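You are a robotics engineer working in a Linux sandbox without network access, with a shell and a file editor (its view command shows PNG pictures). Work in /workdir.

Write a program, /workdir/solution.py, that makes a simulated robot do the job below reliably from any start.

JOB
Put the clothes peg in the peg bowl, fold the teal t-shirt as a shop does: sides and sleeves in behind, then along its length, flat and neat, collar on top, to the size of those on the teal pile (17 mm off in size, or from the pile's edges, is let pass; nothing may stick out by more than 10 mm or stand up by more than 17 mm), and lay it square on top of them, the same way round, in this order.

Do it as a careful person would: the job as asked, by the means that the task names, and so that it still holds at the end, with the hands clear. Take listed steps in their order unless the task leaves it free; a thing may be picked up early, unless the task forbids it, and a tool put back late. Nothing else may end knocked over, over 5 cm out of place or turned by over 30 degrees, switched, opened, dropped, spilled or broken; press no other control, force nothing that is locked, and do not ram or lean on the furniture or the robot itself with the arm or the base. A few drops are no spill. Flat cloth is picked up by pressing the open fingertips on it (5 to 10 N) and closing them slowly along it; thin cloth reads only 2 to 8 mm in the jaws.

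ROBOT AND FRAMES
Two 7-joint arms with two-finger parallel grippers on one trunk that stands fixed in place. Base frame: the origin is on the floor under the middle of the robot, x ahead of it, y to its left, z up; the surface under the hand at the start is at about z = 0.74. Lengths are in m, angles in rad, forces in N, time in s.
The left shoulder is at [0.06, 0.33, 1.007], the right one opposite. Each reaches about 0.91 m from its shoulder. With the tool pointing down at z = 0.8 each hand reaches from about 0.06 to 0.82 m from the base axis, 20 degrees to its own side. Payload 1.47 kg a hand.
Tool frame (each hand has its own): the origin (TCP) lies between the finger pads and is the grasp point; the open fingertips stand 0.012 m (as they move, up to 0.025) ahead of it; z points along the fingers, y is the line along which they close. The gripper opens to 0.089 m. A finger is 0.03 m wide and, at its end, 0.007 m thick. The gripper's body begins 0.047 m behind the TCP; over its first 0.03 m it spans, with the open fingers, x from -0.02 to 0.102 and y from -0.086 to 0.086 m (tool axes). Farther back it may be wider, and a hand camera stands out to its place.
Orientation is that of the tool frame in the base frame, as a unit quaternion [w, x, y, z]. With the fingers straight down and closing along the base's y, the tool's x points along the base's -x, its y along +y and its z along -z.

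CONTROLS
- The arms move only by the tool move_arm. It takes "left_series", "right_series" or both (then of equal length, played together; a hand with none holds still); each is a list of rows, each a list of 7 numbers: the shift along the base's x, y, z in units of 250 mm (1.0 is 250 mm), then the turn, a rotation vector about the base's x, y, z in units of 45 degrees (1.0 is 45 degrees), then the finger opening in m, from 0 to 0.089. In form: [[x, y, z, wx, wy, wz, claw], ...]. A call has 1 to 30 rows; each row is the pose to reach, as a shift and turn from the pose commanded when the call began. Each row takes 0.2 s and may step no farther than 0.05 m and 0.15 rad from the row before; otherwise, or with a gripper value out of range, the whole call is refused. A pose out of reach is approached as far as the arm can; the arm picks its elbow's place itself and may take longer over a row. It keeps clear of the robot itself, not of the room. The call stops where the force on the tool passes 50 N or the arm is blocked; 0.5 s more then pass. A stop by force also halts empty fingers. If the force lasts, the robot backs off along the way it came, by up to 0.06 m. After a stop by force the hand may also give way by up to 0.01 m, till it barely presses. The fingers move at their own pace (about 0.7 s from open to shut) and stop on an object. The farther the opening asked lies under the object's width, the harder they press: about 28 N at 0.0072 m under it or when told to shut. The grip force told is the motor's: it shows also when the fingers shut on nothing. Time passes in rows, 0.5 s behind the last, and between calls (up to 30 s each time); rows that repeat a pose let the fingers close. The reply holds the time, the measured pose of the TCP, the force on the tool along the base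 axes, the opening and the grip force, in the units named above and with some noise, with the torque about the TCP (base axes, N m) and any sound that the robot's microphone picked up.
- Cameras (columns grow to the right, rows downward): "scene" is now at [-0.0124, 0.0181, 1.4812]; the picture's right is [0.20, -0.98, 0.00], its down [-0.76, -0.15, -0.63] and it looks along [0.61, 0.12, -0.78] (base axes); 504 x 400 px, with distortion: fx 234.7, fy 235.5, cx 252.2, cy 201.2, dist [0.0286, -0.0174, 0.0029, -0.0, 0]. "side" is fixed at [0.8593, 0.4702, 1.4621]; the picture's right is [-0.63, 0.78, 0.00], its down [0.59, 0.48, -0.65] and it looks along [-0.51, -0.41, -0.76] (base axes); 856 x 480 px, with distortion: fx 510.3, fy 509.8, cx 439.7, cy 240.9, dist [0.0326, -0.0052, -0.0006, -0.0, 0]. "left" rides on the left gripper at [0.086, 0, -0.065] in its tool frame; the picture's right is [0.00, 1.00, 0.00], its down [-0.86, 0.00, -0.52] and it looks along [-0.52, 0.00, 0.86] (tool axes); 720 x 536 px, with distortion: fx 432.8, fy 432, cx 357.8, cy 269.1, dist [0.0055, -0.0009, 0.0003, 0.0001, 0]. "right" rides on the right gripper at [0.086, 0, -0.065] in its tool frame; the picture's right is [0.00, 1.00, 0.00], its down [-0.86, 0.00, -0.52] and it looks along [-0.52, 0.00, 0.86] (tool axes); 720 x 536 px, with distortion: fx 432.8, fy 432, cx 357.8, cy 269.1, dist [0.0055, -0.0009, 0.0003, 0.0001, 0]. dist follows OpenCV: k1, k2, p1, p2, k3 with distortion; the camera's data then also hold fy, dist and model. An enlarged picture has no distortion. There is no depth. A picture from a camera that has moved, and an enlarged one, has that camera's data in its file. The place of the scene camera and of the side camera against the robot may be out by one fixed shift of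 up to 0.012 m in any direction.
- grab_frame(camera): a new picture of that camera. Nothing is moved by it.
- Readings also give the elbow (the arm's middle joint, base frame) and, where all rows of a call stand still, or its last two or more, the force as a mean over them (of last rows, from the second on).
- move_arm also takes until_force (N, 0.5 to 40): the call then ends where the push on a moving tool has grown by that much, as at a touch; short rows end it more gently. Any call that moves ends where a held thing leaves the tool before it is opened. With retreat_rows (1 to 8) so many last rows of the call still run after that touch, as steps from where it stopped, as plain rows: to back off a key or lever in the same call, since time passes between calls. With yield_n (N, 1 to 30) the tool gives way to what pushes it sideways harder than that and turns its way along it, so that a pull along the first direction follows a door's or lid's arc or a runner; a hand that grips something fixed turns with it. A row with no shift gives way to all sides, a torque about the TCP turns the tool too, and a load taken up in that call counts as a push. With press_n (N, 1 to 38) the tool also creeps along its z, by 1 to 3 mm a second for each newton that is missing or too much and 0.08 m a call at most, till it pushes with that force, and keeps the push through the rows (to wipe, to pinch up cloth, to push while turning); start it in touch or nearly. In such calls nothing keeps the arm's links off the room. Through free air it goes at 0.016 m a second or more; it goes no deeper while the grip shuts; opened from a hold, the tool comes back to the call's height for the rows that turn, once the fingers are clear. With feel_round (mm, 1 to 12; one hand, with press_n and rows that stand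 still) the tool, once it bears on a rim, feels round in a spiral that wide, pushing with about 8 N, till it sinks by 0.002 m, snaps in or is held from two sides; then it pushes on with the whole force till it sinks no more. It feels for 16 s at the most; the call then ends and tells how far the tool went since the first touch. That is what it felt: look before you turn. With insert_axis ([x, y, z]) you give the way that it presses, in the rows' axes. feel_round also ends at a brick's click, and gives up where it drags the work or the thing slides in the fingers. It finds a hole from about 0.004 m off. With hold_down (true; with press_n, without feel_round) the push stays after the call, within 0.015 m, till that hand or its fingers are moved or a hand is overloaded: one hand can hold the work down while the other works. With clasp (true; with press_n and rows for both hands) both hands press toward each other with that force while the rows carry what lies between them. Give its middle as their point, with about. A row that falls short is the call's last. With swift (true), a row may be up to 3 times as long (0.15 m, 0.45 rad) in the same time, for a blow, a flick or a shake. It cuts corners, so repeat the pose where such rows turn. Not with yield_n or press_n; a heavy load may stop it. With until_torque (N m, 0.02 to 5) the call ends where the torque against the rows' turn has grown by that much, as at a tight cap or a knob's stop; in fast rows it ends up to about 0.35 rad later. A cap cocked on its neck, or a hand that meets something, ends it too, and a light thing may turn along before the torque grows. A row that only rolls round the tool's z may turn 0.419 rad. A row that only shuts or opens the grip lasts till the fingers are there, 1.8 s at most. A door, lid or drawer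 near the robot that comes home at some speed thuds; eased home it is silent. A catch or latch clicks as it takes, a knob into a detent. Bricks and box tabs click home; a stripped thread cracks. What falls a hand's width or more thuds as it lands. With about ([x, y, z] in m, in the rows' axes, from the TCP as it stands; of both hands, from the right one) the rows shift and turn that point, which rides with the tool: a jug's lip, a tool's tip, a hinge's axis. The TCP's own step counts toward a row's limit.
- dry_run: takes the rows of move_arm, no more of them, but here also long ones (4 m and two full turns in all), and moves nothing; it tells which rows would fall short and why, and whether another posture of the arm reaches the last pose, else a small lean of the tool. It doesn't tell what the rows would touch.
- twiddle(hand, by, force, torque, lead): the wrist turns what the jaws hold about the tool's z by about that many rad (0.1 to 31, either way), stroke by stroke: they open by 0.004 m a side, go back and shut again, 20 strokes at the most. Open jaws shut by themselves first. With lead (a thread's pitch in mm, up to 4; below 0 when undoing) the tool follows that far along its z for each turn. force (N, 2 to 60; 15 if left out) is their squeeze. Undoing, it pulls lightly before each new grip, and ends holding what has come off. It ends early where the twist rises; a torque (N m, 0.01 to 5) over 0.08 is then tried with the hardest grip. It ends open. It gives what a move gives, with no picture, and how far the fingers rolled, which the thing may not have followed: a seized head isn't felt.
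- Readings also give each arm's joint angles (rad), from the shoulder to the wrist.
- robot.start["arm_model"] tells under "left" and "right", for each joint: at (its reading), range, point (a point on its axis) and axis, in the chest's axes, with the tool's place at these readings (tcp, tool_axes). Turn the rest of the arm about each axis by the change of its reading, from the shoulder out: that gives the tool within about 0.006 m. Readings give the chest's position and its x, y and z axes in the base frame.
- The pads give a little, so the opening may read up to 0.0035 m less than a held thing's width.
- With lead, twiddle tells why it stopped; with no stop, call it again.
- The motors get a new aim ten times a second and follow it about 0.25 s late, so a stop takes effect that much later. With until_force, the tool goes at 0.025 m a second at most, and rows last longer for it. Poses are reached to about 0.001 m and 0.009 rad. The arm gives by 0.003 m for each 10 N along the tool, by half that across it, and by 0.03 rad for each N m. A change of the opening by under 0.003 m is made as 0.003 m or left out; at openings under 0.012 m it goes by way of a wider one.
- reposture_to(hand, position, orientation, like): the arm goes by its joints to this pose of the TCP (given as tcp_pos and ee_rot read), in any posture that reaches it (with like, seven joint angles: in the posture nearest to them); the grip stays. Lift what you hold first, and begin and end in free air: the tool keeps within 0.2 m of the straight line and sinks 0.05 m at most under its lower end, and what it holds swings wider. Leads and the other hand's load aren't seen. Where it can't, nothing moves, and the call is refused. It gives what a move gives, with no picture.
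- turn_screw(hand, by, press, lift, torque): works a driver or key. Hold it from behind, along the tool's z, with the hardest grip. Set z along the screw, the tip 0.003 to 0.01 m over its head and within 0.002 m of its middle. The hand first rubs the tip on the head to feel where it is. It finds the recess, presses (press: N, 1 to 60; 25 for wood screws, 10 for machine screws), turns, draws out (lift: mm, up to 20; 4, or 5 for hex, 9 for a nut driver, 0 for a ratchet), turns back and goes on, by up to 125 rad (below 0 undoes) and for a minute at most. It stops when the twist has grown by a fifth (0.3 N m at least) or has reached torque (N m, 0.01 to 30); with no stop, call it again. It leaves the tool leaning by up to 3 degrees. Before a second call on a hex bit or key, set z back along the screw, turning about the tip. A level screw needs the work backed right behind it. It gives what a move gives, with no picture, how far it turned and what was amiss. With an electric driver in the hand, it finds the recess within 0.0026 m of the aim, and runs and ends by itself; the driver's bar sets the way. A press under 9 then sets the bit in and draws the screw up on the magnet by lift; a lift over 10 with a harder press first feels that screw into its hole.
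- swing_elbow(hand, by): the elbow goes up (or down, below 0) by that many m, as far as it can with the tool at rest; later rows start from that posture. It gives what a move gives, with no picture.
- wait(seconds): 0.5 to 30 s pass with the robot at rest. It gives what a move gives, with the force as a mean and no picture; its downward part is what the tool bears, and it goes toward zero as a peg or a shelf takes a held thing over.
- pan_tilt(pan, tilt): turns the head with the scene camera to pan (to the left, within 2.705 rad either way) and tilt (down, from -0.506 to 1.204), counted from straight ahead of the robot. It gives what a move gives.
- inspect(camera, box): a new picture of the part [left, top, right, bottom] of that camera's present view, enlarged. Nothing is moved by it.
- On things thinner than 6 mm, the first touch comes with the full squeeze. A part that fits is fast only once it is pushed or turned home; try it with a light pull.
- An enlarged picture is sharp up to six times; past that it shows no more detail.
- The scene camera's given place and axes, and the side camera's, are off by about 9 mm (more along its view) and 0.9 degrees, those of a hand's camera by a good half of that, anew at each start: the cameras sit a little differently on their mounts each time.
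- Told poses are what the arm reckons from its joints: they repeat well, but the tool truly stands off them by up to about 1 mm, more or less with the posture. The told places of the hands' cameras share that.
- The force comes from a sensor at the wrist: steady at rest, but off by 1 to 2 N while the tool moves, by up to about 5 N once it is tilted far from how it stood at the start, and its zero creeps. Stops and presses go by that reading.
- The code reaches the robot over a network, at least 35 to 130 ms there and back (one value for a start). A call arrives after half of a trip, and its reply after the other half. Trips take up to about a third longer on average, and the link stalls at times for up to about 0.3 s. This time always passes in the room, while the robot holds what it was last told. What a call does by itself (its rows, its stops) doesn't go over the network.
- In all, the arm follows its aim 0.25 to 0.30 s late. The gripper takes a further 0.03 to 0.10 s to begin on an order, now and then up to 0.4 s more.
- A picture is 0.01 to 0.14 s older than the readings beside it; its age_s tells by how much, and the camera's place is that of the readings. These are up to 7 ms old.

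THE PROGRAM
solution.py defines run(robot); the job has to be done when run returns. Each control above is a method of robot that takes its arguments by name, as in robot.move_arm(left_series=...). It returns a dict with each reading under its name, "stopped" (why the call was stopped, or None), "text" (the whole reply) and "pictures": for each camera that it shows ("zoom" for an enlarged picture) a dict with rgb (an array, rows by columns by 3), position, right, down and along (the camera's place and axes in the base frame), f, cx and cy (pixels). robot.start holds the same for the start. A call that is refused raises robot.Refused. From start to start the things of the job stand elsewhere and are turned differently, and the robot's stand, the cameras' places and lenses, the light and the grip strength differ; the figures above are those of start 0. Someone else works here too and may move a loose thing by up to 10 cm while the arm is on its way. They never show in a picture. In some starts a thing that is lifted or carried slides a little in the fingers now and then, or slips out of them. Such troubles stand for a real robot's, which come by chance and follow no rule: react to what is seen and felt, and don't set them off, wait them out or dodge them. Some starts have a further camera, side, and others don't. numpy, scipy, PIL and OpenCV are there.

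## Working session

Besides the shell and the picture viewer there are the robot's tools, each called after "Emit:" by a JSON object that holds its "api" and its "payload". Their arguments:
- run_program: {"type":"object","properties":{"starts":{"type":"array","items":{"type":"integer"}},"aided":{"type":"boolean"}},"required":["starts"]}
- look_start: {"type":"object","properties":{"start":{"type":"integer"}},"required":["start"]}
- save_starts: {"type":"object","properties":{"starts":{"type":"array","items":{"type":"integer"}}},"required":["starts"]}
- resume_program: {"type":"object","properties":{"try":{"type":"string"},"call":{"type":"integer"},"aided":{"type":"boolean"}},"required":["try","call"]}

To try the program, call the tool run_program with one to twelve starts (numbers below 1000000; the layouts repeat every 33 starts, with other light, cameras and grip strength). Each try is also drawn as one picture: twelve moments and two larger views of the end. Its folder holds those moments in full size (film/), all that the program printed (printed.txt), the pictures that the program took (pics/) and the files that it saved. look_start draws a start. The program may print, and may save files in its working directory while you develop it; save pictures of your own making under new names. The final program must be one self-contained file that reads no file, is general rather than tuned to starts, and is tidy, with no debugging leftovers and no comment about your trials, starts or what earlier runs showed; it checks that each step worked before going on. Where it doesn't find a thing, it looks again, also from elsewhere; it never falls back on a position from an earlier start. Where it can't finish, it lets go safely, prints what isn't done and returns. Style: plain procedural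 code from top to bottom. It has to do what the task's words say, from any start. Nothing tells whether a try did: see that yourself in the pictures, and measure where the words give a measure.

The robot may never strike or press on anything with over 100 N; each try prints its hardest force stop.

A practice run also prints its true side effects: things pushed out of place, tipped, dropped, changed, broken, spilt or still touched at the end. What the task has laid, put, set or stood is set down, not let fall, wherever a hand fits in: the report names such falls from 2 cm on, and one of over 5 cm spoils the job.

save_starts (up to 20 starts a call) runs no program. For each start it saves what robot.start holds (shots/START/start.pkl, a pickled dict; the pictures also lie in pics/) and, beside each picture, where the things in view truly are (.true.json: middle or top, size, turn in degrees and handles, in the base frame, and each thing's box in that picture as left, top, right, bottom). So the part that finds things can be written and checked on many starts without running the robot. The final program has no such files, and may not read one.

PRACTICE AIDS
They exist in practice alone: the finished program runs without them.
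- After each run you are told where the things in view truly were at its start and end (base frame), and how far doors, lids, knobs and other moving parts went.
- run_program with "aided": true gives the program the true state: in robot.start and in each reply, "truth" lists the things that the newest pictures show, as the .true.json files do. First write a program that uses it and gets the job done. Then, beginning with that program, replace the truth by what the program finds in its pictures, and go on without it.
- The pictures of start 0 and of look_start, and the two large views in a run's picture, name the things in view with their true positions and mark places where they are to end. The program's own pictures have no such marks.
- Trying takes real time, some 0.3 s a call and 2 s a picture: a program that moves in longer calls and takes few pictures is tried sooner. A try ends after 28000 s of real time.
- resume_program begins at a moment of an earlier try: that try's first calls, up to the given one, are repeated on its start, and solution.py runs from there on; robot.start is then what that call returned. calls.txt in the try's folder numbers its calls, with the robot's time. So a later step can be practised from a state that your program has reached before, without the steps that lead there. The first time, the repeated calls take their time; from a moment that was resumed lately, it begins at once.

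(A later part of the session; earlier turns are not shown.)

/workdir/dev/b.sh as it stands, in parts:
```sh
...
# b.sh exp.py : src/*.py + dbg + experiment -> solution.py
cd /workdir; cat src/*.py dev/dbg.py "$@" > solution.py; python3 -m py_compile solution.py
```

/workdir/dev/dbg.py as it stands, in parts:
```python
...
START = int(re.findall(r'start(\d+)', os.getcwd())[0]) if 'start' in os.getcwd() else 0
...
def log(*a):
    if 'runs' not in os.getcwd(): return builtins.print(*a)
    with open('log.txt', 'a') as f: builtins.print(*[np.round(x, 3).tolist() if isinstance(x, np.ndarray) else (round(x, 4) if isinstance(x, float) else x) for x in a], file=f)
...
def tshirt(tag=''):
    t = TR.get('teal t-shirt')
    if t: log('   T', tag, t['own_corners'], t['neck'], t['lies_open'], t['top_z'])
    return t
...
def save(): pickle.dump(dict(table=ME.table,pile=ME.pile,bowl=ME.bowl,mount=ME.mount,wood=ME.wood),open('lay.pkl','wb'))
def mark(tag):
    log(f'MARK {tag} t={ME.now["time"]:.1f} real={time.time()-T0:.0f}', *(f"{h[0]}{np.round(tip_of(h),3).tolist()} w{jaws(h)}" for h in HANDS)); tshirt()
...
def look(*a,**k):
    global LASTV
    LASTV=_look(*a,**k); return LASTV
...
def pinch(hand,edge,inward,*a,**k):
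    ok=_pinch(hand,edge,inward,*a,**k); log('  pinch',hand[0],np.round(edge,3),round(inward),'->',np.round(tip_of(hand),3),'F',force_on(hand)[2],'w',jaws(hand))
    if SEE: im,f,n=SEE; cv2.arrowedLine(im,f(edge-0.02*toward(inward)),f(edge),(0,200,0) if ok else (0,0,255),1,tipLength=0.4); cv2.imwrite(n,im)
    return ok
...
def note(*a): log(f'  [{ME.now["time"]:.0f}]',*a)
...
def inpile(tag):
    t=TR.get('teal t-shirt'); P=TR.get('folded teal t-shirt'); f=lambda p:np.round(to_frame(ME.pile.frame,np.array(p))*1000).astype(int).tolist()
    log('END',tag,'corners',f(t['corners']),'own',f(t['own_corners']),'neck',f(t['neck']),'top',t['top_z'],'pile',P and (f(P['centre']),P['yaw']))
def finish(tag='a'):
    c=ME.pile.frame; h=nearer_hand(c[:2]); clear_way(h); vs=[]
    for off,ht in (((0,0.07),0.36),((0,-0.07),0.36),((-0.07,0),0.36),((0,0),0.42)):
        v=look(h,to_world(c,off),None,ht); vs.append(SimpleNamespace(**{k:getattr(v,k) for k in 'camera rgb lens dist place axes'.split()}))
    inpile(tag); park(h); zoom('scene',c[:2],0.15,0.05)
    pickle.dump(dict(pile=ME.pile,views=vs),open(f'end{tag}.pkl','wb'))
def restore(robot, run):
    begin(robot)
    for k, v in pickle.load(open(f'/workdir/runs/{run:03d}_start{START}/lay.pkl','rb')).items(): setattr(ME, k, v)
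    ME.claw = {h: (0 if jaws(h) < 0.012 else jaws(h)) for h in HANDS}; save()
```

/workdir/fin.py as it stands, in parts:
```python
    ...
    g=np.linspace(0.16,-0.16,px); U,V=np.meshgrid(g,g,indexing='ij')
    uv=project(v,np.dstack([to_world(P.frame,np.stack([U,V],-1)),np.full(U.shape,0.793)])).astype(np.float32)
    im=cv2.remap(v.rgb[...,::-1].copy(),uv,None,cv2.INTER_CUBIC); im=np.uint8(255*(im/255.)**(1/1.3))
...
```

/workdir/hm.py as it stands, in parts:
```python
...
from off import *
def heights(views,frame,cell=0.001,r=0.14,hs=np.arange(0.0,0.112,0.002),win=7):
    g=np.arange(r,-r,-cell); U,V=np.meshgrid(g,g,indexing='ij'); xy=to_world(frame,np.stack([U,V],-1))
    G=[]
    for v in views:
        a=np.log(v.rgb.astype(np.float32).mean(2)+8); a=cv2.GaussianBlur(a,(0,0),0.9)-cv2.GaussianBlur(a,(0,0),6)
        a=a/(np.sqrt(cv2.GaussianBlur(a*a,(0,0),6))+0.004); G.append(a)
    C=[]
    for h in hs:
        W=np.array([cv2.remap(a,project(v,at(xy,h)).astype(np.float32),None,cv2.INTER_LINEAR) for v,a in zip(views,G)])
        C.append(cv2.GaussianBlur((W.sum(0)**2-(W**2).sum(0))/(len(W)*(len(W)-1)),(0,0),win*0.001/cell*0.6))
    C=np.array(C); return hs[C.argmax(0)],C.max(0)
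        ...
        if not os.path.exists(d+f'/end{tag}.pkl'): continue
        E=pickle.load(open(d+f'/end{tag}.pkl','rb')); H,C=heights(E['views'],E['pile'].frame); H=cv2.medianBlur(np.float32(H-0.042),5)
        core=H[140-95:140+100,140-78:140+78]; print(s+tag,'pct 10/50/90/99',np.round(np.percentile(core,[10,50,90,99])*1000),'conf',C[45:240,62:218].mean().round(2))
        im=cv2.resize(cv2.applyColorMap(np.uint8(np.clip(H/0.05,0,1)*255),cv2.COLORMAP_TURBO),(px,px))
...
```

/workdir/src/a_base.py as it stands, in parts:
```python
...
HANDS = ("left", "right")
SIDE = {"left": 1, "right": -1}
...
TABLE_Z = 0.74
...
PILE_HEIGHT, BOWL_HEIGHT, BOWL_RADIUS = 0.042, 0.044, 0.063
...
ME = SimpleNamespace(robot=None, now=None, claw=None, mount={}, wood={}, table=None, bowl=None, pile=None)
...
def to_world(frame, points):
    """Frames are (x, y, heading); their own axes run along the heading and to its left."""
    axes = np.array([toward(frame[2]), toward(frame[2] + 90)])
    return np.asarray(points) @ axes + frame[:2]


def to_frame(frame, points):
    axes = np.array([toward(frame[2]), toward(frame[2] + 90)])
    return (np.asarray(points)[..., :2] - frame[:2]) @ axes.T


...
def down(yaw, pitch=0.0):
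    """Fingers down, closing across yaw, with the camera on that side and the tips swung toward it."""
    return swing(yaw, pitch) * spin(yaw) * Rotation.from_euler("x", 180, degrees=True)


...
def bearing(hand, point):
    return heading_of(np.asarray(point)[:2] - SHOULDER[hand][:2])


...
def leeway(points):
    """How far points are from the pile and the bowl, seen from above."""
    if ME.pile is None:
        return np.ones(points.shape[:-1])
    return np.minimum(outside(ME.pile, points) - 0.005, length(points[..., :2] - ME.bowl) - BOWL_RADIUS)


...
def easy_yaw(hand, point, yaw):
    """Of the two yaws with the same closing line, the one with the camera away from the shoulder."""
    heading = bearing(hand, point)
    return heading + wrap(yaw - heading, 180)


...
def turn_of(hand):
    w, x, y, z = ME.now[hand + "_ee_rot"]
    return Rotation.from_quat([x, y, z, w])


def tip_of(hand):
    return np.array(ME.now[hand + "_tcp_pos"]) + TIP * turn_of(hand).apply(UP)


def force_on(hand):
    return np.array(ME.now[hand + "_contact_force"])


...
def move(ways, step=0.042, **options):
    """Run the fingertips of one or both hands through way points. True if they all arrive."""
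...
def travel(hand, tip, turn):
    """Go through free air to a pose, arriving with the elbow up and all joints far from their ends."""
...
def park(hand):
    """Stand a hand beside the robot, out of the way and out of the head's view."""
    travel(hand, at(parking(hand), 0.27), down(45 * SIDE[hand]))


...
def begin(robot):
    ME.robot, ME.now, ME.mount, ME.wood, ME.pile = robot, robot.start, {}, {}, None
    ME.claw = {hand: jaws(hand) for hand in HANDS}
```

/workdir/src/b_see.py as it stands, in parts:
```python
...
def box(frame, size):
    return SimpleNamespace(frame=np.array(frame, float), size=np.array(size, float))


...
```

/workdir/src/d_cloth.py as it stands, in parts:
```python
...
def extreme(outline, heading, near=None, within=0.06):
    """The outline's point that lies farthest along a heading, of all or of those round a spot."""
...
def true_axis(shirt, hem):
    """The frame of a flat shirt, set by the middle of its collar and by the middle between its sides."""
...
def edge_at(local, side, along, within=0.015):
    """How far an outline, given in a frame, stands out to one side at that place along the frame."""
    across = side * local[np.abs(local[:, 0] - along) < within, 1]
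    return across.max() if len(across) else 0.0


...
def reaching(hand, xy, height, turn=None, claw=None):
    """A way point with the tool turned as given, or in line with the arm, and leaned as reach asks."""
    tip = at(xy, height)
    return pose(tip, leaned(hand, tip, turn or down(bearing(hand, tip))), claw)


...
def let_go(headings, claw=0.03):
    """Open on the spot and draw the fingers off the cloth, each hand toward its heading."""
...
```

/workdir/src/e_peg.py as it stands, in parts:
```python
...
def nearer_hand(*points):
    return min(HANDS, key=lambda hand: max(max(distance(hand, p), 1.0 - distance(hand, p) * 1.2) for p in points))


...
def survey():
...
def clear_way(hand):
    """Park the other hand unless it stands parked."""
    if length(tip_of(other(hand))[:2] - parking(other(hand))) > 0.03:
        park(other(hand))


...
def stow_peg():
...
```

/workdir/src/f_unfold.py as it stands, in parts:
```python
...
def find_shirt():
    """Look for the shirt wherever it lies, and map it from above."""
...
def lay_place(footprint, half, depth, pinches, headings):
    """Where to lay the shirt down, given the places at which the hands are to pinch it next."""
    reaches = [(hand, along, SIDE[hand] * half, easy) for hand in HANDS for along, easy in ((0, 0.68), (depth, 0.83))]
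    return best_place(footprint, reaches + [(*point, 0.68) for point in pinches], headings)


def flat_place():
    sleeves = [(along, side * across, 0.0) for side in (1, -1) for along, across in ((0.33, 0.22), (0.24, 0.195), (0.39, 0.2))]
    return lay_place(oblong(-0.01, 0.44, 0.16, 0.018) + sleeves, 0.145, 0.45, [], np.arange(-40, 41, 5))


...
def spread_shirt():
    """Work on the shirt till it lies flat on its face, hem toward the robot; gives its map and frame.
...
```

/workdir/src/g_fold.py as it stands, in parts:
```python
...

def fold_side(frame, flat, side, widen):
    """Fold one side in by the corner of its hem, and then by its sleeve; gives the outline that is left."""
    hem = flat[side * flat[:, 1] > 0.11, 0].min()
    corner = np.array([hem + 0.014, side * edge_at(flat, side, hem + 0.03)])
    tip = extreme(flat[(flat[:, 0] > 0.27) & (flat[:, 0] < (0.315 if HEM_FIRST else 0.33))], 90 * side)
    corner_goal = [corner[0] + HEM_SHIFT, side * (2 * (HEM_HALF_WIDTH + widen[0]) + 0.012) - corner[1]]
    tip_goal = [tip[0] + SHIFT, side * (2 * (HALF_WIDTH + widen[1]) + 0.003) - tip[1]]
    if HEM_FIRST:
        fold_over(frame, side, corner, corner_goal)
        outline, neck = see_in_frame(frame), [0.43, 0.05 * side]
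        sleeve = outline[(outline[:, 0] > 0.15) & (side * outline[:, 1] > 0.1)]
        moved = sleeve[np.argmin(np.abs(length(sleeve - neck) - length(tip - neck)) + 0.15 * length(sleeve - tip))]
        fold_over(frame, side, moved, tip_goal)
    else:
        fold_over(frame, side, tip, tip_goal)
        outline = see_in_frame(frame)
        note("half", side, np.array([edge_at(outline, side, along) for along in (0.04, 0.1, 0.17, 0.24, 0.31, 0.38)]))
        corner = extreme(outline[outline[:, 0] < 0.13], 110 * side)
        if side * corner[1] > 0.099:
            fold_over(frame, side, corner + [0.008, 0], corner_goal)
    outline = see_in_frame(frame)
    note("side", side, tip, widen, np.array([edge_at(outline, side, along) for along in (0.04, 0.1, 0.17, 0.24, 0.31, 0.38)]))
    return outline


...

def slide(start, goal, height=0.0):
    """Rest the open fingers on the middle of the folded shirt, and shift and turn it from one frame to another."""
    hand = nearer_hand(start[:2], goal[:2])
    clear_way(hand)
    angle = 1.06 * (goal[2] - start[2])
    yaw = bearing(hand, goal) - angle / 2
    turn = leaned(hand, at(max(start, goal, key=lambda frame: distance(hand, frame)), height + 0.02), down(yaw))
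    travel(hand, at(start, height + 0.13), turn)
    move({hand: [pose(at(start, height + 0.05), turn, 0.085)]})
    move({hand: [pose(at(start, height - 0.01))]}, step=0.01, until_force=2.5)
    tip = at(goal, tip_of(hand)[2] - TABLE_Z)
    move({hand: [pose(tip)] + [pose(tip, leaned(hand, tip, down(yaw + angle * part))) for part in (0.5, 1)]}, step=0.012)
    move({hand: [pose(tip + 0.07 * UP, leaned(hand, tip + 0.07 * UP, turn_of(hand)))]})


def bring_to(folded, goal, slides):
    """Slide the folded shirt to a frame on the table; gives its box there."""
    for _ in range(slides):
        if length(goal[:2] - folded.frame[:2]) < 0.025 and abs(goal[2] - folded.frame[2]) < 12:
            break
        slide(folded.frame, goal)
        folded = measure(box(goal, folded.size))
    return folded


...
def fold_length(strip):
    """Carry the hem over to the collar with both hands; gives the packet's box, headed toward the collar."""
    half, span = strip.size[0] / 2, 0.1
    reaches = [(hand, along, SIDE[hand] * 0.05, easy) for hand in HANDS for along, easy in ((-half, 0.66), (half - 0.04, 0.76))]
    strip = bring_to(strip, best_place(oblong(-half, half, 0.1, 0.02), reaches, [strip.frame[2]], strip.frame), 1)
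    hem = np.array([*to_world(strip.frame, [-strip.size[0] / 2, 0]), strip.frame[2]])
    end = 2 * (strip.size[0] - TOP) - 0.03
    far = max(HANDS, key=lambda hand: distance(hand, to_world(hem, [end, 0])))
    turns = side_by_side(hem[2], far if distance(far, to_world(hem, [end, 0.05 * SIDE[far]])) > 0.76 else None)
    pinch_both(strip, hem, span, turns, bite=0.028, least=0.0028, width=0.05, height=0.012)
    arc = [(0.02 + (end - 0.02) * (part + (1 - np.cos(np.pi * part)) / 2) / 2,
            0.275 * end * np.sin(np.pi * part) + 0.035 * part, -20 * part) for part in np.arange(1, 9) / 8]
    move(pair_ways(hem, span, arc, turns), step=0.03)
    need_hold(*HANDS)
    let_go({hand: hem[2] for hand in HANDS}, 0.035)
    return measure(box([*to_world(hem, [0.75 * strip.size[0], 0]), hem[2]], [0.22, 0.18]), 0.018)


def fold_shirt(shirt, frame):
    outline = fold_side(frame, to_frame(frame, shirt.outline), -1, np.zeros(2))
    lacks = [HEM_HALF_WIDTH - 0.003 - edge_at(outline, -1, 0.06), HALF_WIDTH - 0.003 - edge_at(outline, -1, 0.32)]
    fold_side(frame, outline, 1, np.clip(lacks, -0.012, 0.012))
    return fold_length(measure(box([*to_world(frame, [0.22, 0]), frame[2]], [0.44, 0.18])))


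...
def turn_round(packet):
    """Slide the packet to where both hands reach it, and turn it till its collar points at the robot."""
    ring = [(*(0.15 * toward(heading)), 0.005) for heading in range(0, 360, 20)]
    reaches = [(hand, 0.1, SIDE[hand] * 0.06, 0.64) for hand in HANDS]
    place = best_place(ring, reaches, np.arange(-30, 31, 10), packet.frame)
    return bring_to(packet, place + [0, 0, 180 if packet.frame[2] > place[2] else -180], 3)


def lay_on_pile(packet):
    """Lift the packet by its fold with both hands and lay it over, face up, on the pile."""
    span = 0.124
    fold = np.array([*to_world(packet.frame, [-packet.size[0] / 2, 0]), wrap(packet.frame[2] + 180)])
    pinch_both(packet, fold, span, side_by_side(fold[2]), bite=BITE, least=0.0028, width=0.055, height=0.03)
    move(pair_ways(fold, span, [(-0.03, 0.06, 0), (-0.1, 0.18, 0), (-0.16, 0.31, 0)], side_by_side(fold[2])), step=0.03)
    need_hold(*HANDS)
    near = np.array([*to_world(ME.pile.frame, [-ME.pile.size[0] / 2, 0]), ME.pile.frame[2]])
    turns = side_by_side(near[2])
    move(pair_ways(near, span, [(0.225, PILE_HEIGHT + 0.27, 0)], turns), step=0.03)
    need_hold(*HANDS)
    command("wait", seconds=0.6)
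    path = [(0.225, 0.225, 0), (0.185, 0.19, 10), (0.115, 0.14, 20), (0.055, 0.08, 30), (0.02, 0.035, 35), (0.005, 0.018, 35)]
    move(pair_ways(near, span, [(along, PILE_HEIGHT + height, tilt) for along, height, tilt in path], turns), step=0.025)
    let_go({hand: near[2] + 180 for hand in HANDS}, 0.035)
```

View /workdir/v/a.png

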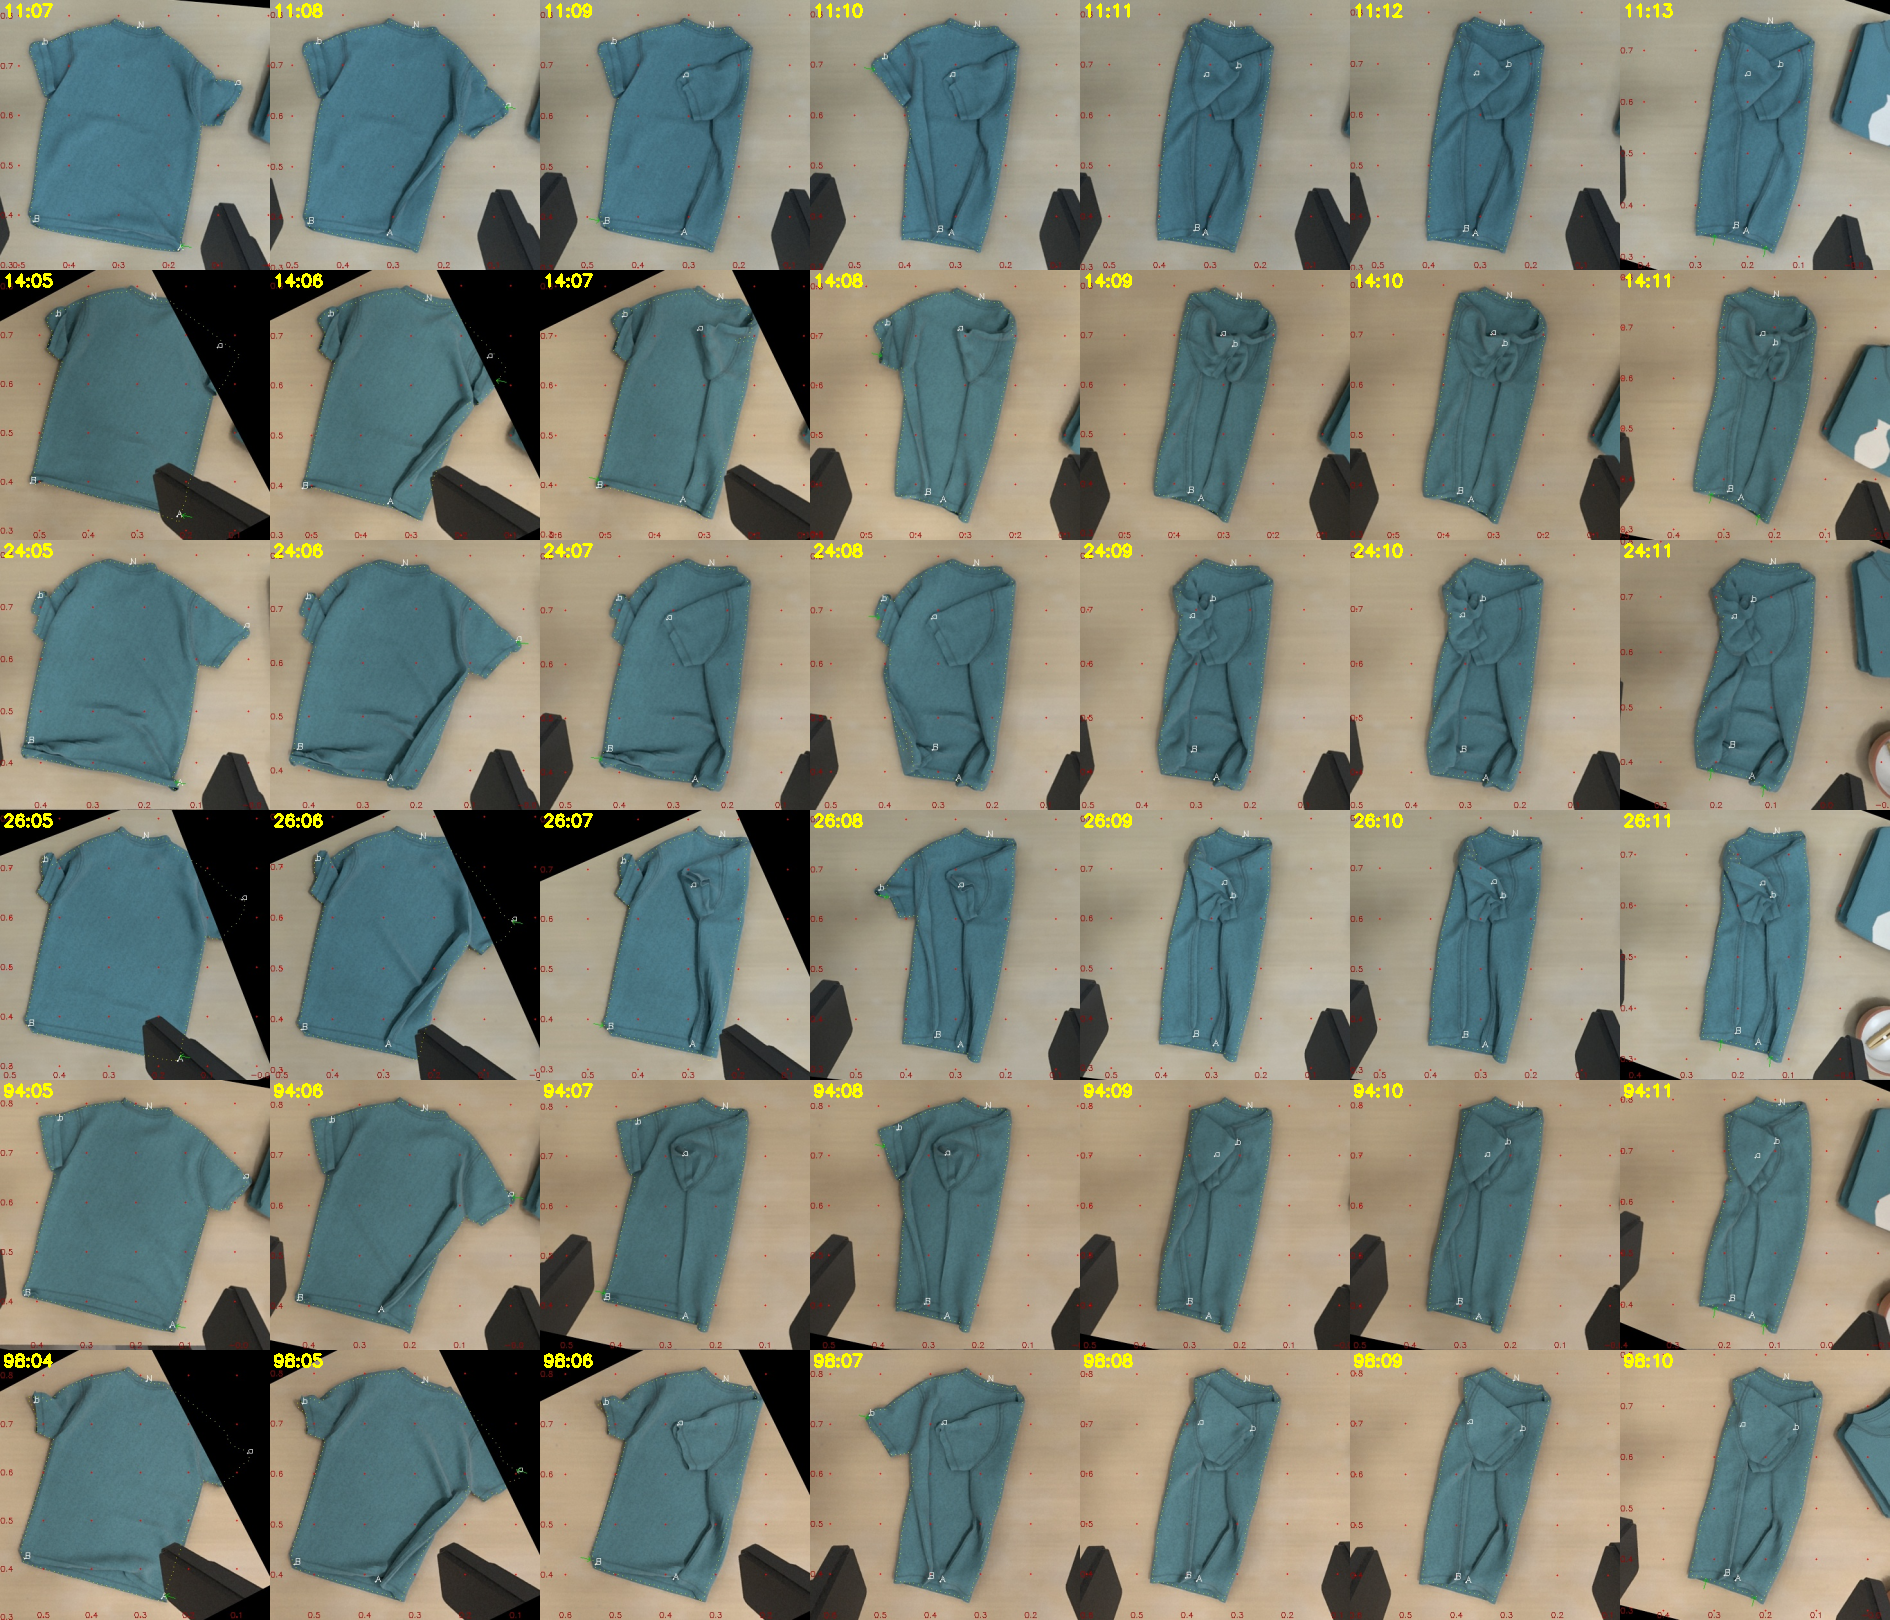

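View /workdir/v/b.png

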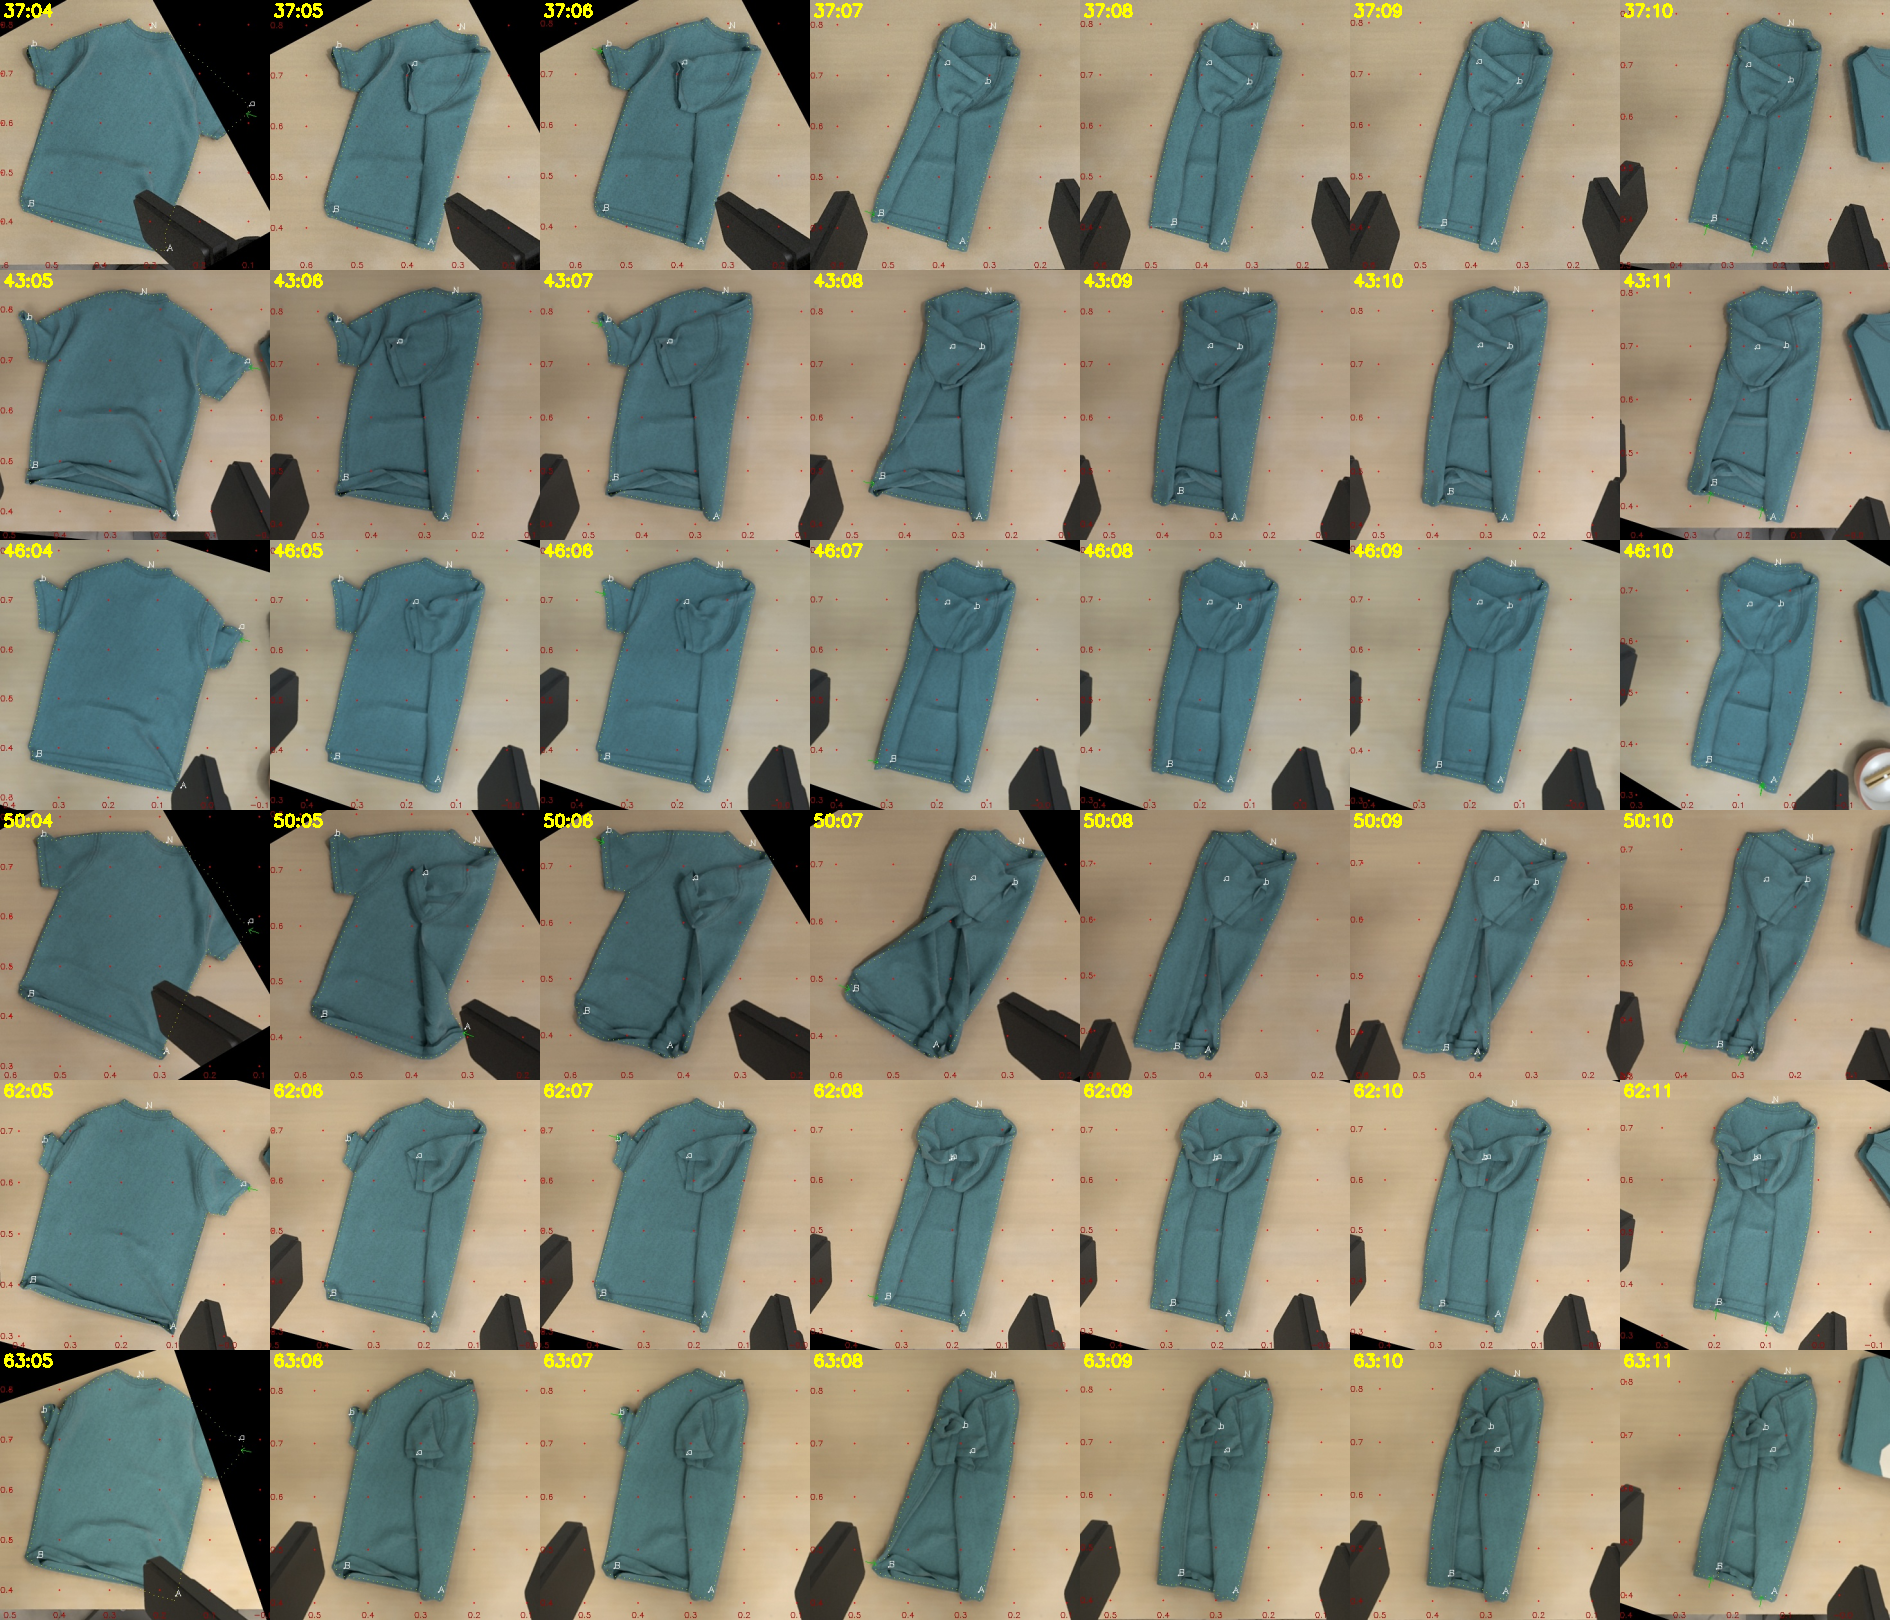

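```bash
cd /workdir
grep -A9 "box" runs/054_start46/log.txt | tail -7 | cut -c1-150; python3 - <<'E'
p='src/g_fold.py'; s=open(p).read()
s=s.replace('''def fold_side(frame, flat, side, widen):''','''def open_sleeves(shirt, frame):
    """Draw out a sleeve that lies bunched; gives the shirt's map and frame afterwards."""
    for side in (1, -1):
        flat = to_frame(frame, shirt.outline)
        cuff = extreme(flat[(flat[:, 0] > 0.26) & (flat[:, 0] < 0.37)], 90 * side)
        note("cuff", side, cuff)
        if side * cuff[1] < 0.212:
            edge, goal = to_world(frame, [cuff, [(cuff[0] + 0.3) / 2, 0.235 * side]])
            hand, way = nearer_hand(edge, goal), frame[2] + 90 * side
            clear_way(hand)
            if leeway(goal) > 0.02 and pinch(hand, edge, way + 180, 0.018):
                start, turn = tip_of(hand)[:2], turn_of(hand)
                move({hand: [reaching(hand, start + (goal - edge) * part, height, turn)
                             for part, height in ((0.2, 0.025), (0.8, 0.025), (1, 0.008))]}, step=0.02)
            let_go({hand: way}, 0.026)
            shirt = find_shirt()
            frame = true_axis(shirt, frame)
    return shirt, frame


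def fold_side(frame, flat, side, widen):''')
s=s.replace('''    note("side", side, tip, widen,''','''    note("side", side, tip, widen, np.array([edge_at(o, -side, 0.12) for o in (flat, outline)]),''')
s=s.replace("(0.315 if HEM_FIRST else 0.33)","(0.315 if HEM_FIRST else 0.29)")
s=s.replace('''def fold_shirt(shirt, frame):
''','''def fold_shirt(shirt, frame):
    shirt, frame = open_sleeves(shirt, frame)
''').replace("np.clip(lacks, -0.012, 0.012)","np.clip(lacks, -0.012, 0.025)")
s=s.replace('''def slide(start, goal, height=0.0):''','''def slide(start, goal, height=0.0, lengthwise=False):''').replace('''    yaw = bearing(hand, goal) - angle / 2
''','''    yaw = (easy_yaw(hand, goal, goal[2] + 90) if lengthwise else bearing(hand, goal)) - angle / 2
''').replace("slide(folded.frame, goal)","slide(folded.frame, goal, 0, folded.size[0] > 0.3)")
s=s.replace("half, span = strip.size[0] / 2, 0.1\n","half, span = strip.size[0] / 2, 0.084\n").replace("bite=0.028, least=0.0028, width=0.05","bite=0.028, least=0.0022, width=0.05")
s=s.replace("    hem = np.array([*to_world(strip.frame, [-strip.size[0] / 2, 0]), strip.frame[2]])\n","    scan('s', box([*to_world(strip.frame, [0.1, 0]), strip.frame[2]], [0.22, 0.18]))\n    hem = np.array([*to_world(strip.frame, [-strip.size[0] / 2, 0]), strip.frame[2]])\n")
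s=s.replace("[(0.225, PILE_HEIGHT + 0.27, 0)]","[(0.235, PILE_HEIGHT + 0.28, 0)]").replace("path = [(0.225, 0.225, 0), (0.185, 0.19, 10), (0.115, 0.14, 20), (0.055, 0.08, 30), (0.02, 0.035, 35), (0.005, 0.018, 35)]",
 "path = [(0.235, 0.232, 0), (0.195, 0.196, 10), (0.125, 0.143, 20), (0.065, 0.081, 30), (0.03, 0.035, 35), (0.015, 0.018, 35)]")
s+='''

def pat(area, spots, height, force):
    """Press on the folded shirt with the fingertips, at spots given in its frame."""
    hand = nearer_hand(area.frame[:2])
    clear_way(hand)
    yaw = easy_yaw(hand, area.frame, area.frame[2])
    travel(hand, *reaching(hand, area.frame, height + 0.1, down(yaw))[:2])
    for spot in to_world(area.frame, spots):
        move({hand: [reaching(hand, spot, height + 0.052, down(yaw), 0.03), reaching(hand, spot, height + 0.035, down(yaw))]})
        move({hand: [reaching(hand, spot, height + 0.005, down(yaw))]}, step=0.01, until_force=force)
        note("pat", to_frame(area.frame, spot), tip_of(hand)[2] - TABLE_Z - height, force_on(hand)[2])
        move({hand: [reaching(hand, spot, height + 0.052, down(yaw))]})
'''
open(p,'w').write(s)
p='src/f_unfold.py'; s=open(p).read()
s=s.replace("+ sleeves, 0.145, 0.45, [], np.arange(-40, 41, 5))","+ sleeves, 0.145, 0.45, [(hand, 0.33, 0.1 * SIDE[hand]) for hand in HANDS], np.arange(-40, 41, 5))")
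s=s.replace("reaches + [(*point, 0.68) for point in pinches]","reaches + [(*point, 0.68 + 0.05 * (depth > 0.4)) for point in pinches]")
open(p,'w').write(s)
p='dev/dbg.py'; s=open(p).read()
a=s.index("def finish("); b=s.index("def restore(")
s=s[:a]+'''def scan(tag,area,lift=0.0):
    c=area.frame; h=nearer_hand(c[:2]); clear_way(h); vs=[]
    for off,ht in (((0,0.07),0.32),((0,-0.07),0.32),((-0.07,0),0.32),((0,0),0.38)):
        v=look(h,to_world(c,off),None,ht+lift); vs.append(SimpleNamespace(**{k:getattr(v,k) for k in 'camera rgb lens dist place axes'.split()}))
    t=TR['teal t-shirt']; log('SCAN',tag,'top',round(1000*(t['top_z']-TABLE_Z-lift)),'own',np.round(to_frame(c,np.array(t['own_corners']))*1000).astype(int).tolist())
    pickle.dump(dict(pile=area,views=vs,lift=lift,truth=t),open(f'end{tag}.pkl','wb')); return h
def finish(tag='a'):
    h=scan(tag,ME.pile,0.042); inpile(tag); park(h)
'''+s[b:]
open(p,'w').write(s)
s=open('hm.py').read()
s=s.replace("hs=np.arange(0.0,0.112,0.002)","hs=np.arange(-0.016,0.112,0.002)").replace("H=cv2.medianBlur(np.float32(H-0.042),5)","t=np.ones(H.shape,bool); t[10:-10,25:-25]=0; t[-60:]=0; t&=(C>0.15)&(H<0.015); z0=np.median(H[t]); H=cv2.medianBlur(np.float32(H-E.get('lift',0.042)-z0),5)").replace("'conf',C[45:240,62:218].mean().round(2))","'z0',round(z0*1000),'true',round(1000*(E['truth']['top_z']-0.74-E['lift'])) if 'truth' in E else '')")
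open('hm.py','w').write(s)
s=open('fin.py').read(); s=s.replace("np.full(U.shape,0.793)","np.full(U.shape,0.753+E.get('lift',0.042))"); open('fin.py','w').write(s)
E
python3 hm.py 054 300 4 a
cat > dev/y4.py <<'E'
V=START//33
ROUNDS=9; HEM_FIRST=V%3!=1; ARC=(0.46,0.5,0.42)[V%3]; HEM_SHIFT=-0.008; SHIFT=0.012 if HEM_FIRST else 0.004; TOP=0.213; BITE=0.03; HEM_BITE=0.016
@guarded
def run(robot):
    begin(robot); survey(); stow_peg(); save(); mark('peg')
    shirt,frame=spread_shirt(); tshirt()
    packet=fold_shirt(shirt,frame); t=TR['teal t-shirt']; log('neck from fold',to_frame(packet.frame,np.array(t['neck']))+[packet.size[0]/2,0],t['top_z'])
    scan('p',packet)
    packet=turn_round(packet); t=TR['teal t-shirt']; log('neck from fold',to_frame(packet.frame,np.array(t['neck']))+[packet.size[0]/2,0],t['top_z'])
    lay_on_pile(packet); finish('a')
    pat(ME.pile,[(u,v) for v in (-0.055,0.055,0) for u in (0.045,0.01,-0.025,-0.07)],PILE_HEIGHT,10); finish('b')
E
dev/b.sh dev/y4.py
```

```text
  [266] box [0.553, 0.173, -11.959] [0.443, 0.182] 0.9155
  [280] box [0.538, 0.062, -10.782] [0.439, 0.194] 0.8556
  pinch r [0.319, 0.053] -11 -> [0.345, 0.05, 0.75] F 9.3 w 0.0026
  pinch r [0.321, 0.053] -11 -> [0.35, 0.05, 0.75] F 8.6 w 0.0023
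  pinch r [0.325, 0.052] -11 -> [0.356, 0.048, 0.749] F 7.1 w 0.0026
SLIPPED in fold_length l[0.221, 0.6, 1.01] w0.0888 r[0.339, 0.039, 0.855] w0.03
CRASH File "solution.py", line 1374, in run | File "solution.py", line 1396, in run | File "solution.py", line 1262, in fold_shirt | File "solution.py
11a pct 10/50/90/99 [12. 26. 32. 36.] z0 -4 true 
14a pct 10/50/90/99 [22. 40. 50. 54.] z0 -4 true 
24a pct 10/50/90/99 [ 4. 32. 44. 48.] z0 6 true 
26a pct 10/50/90/99 [12. 30. 38. 44.] z0 2 true 
37a pct 10/50/90/99 [ 2. 26. 36. 60.] z0 -4 true 
43a pct 10/50/90/99 [14. 26. 34. 56.] z0 -2 true 
50a pct 10/50/90/99 [ 8. 32. 40. 44.] z0 2 true 
62a pct 10/50/90/99 [ 4. 22. 36. 42.] z0 -6 true 
63a pct 10/50/90/99 [14. 28. 38. 46.] z0 0 true 
94a pct 10/50/90/99 [18. 28. 40. 44.] z0 -2 true 
98a pct 10/50/90/99 [18. 24. 34. 44.] z0 -2 true 
```

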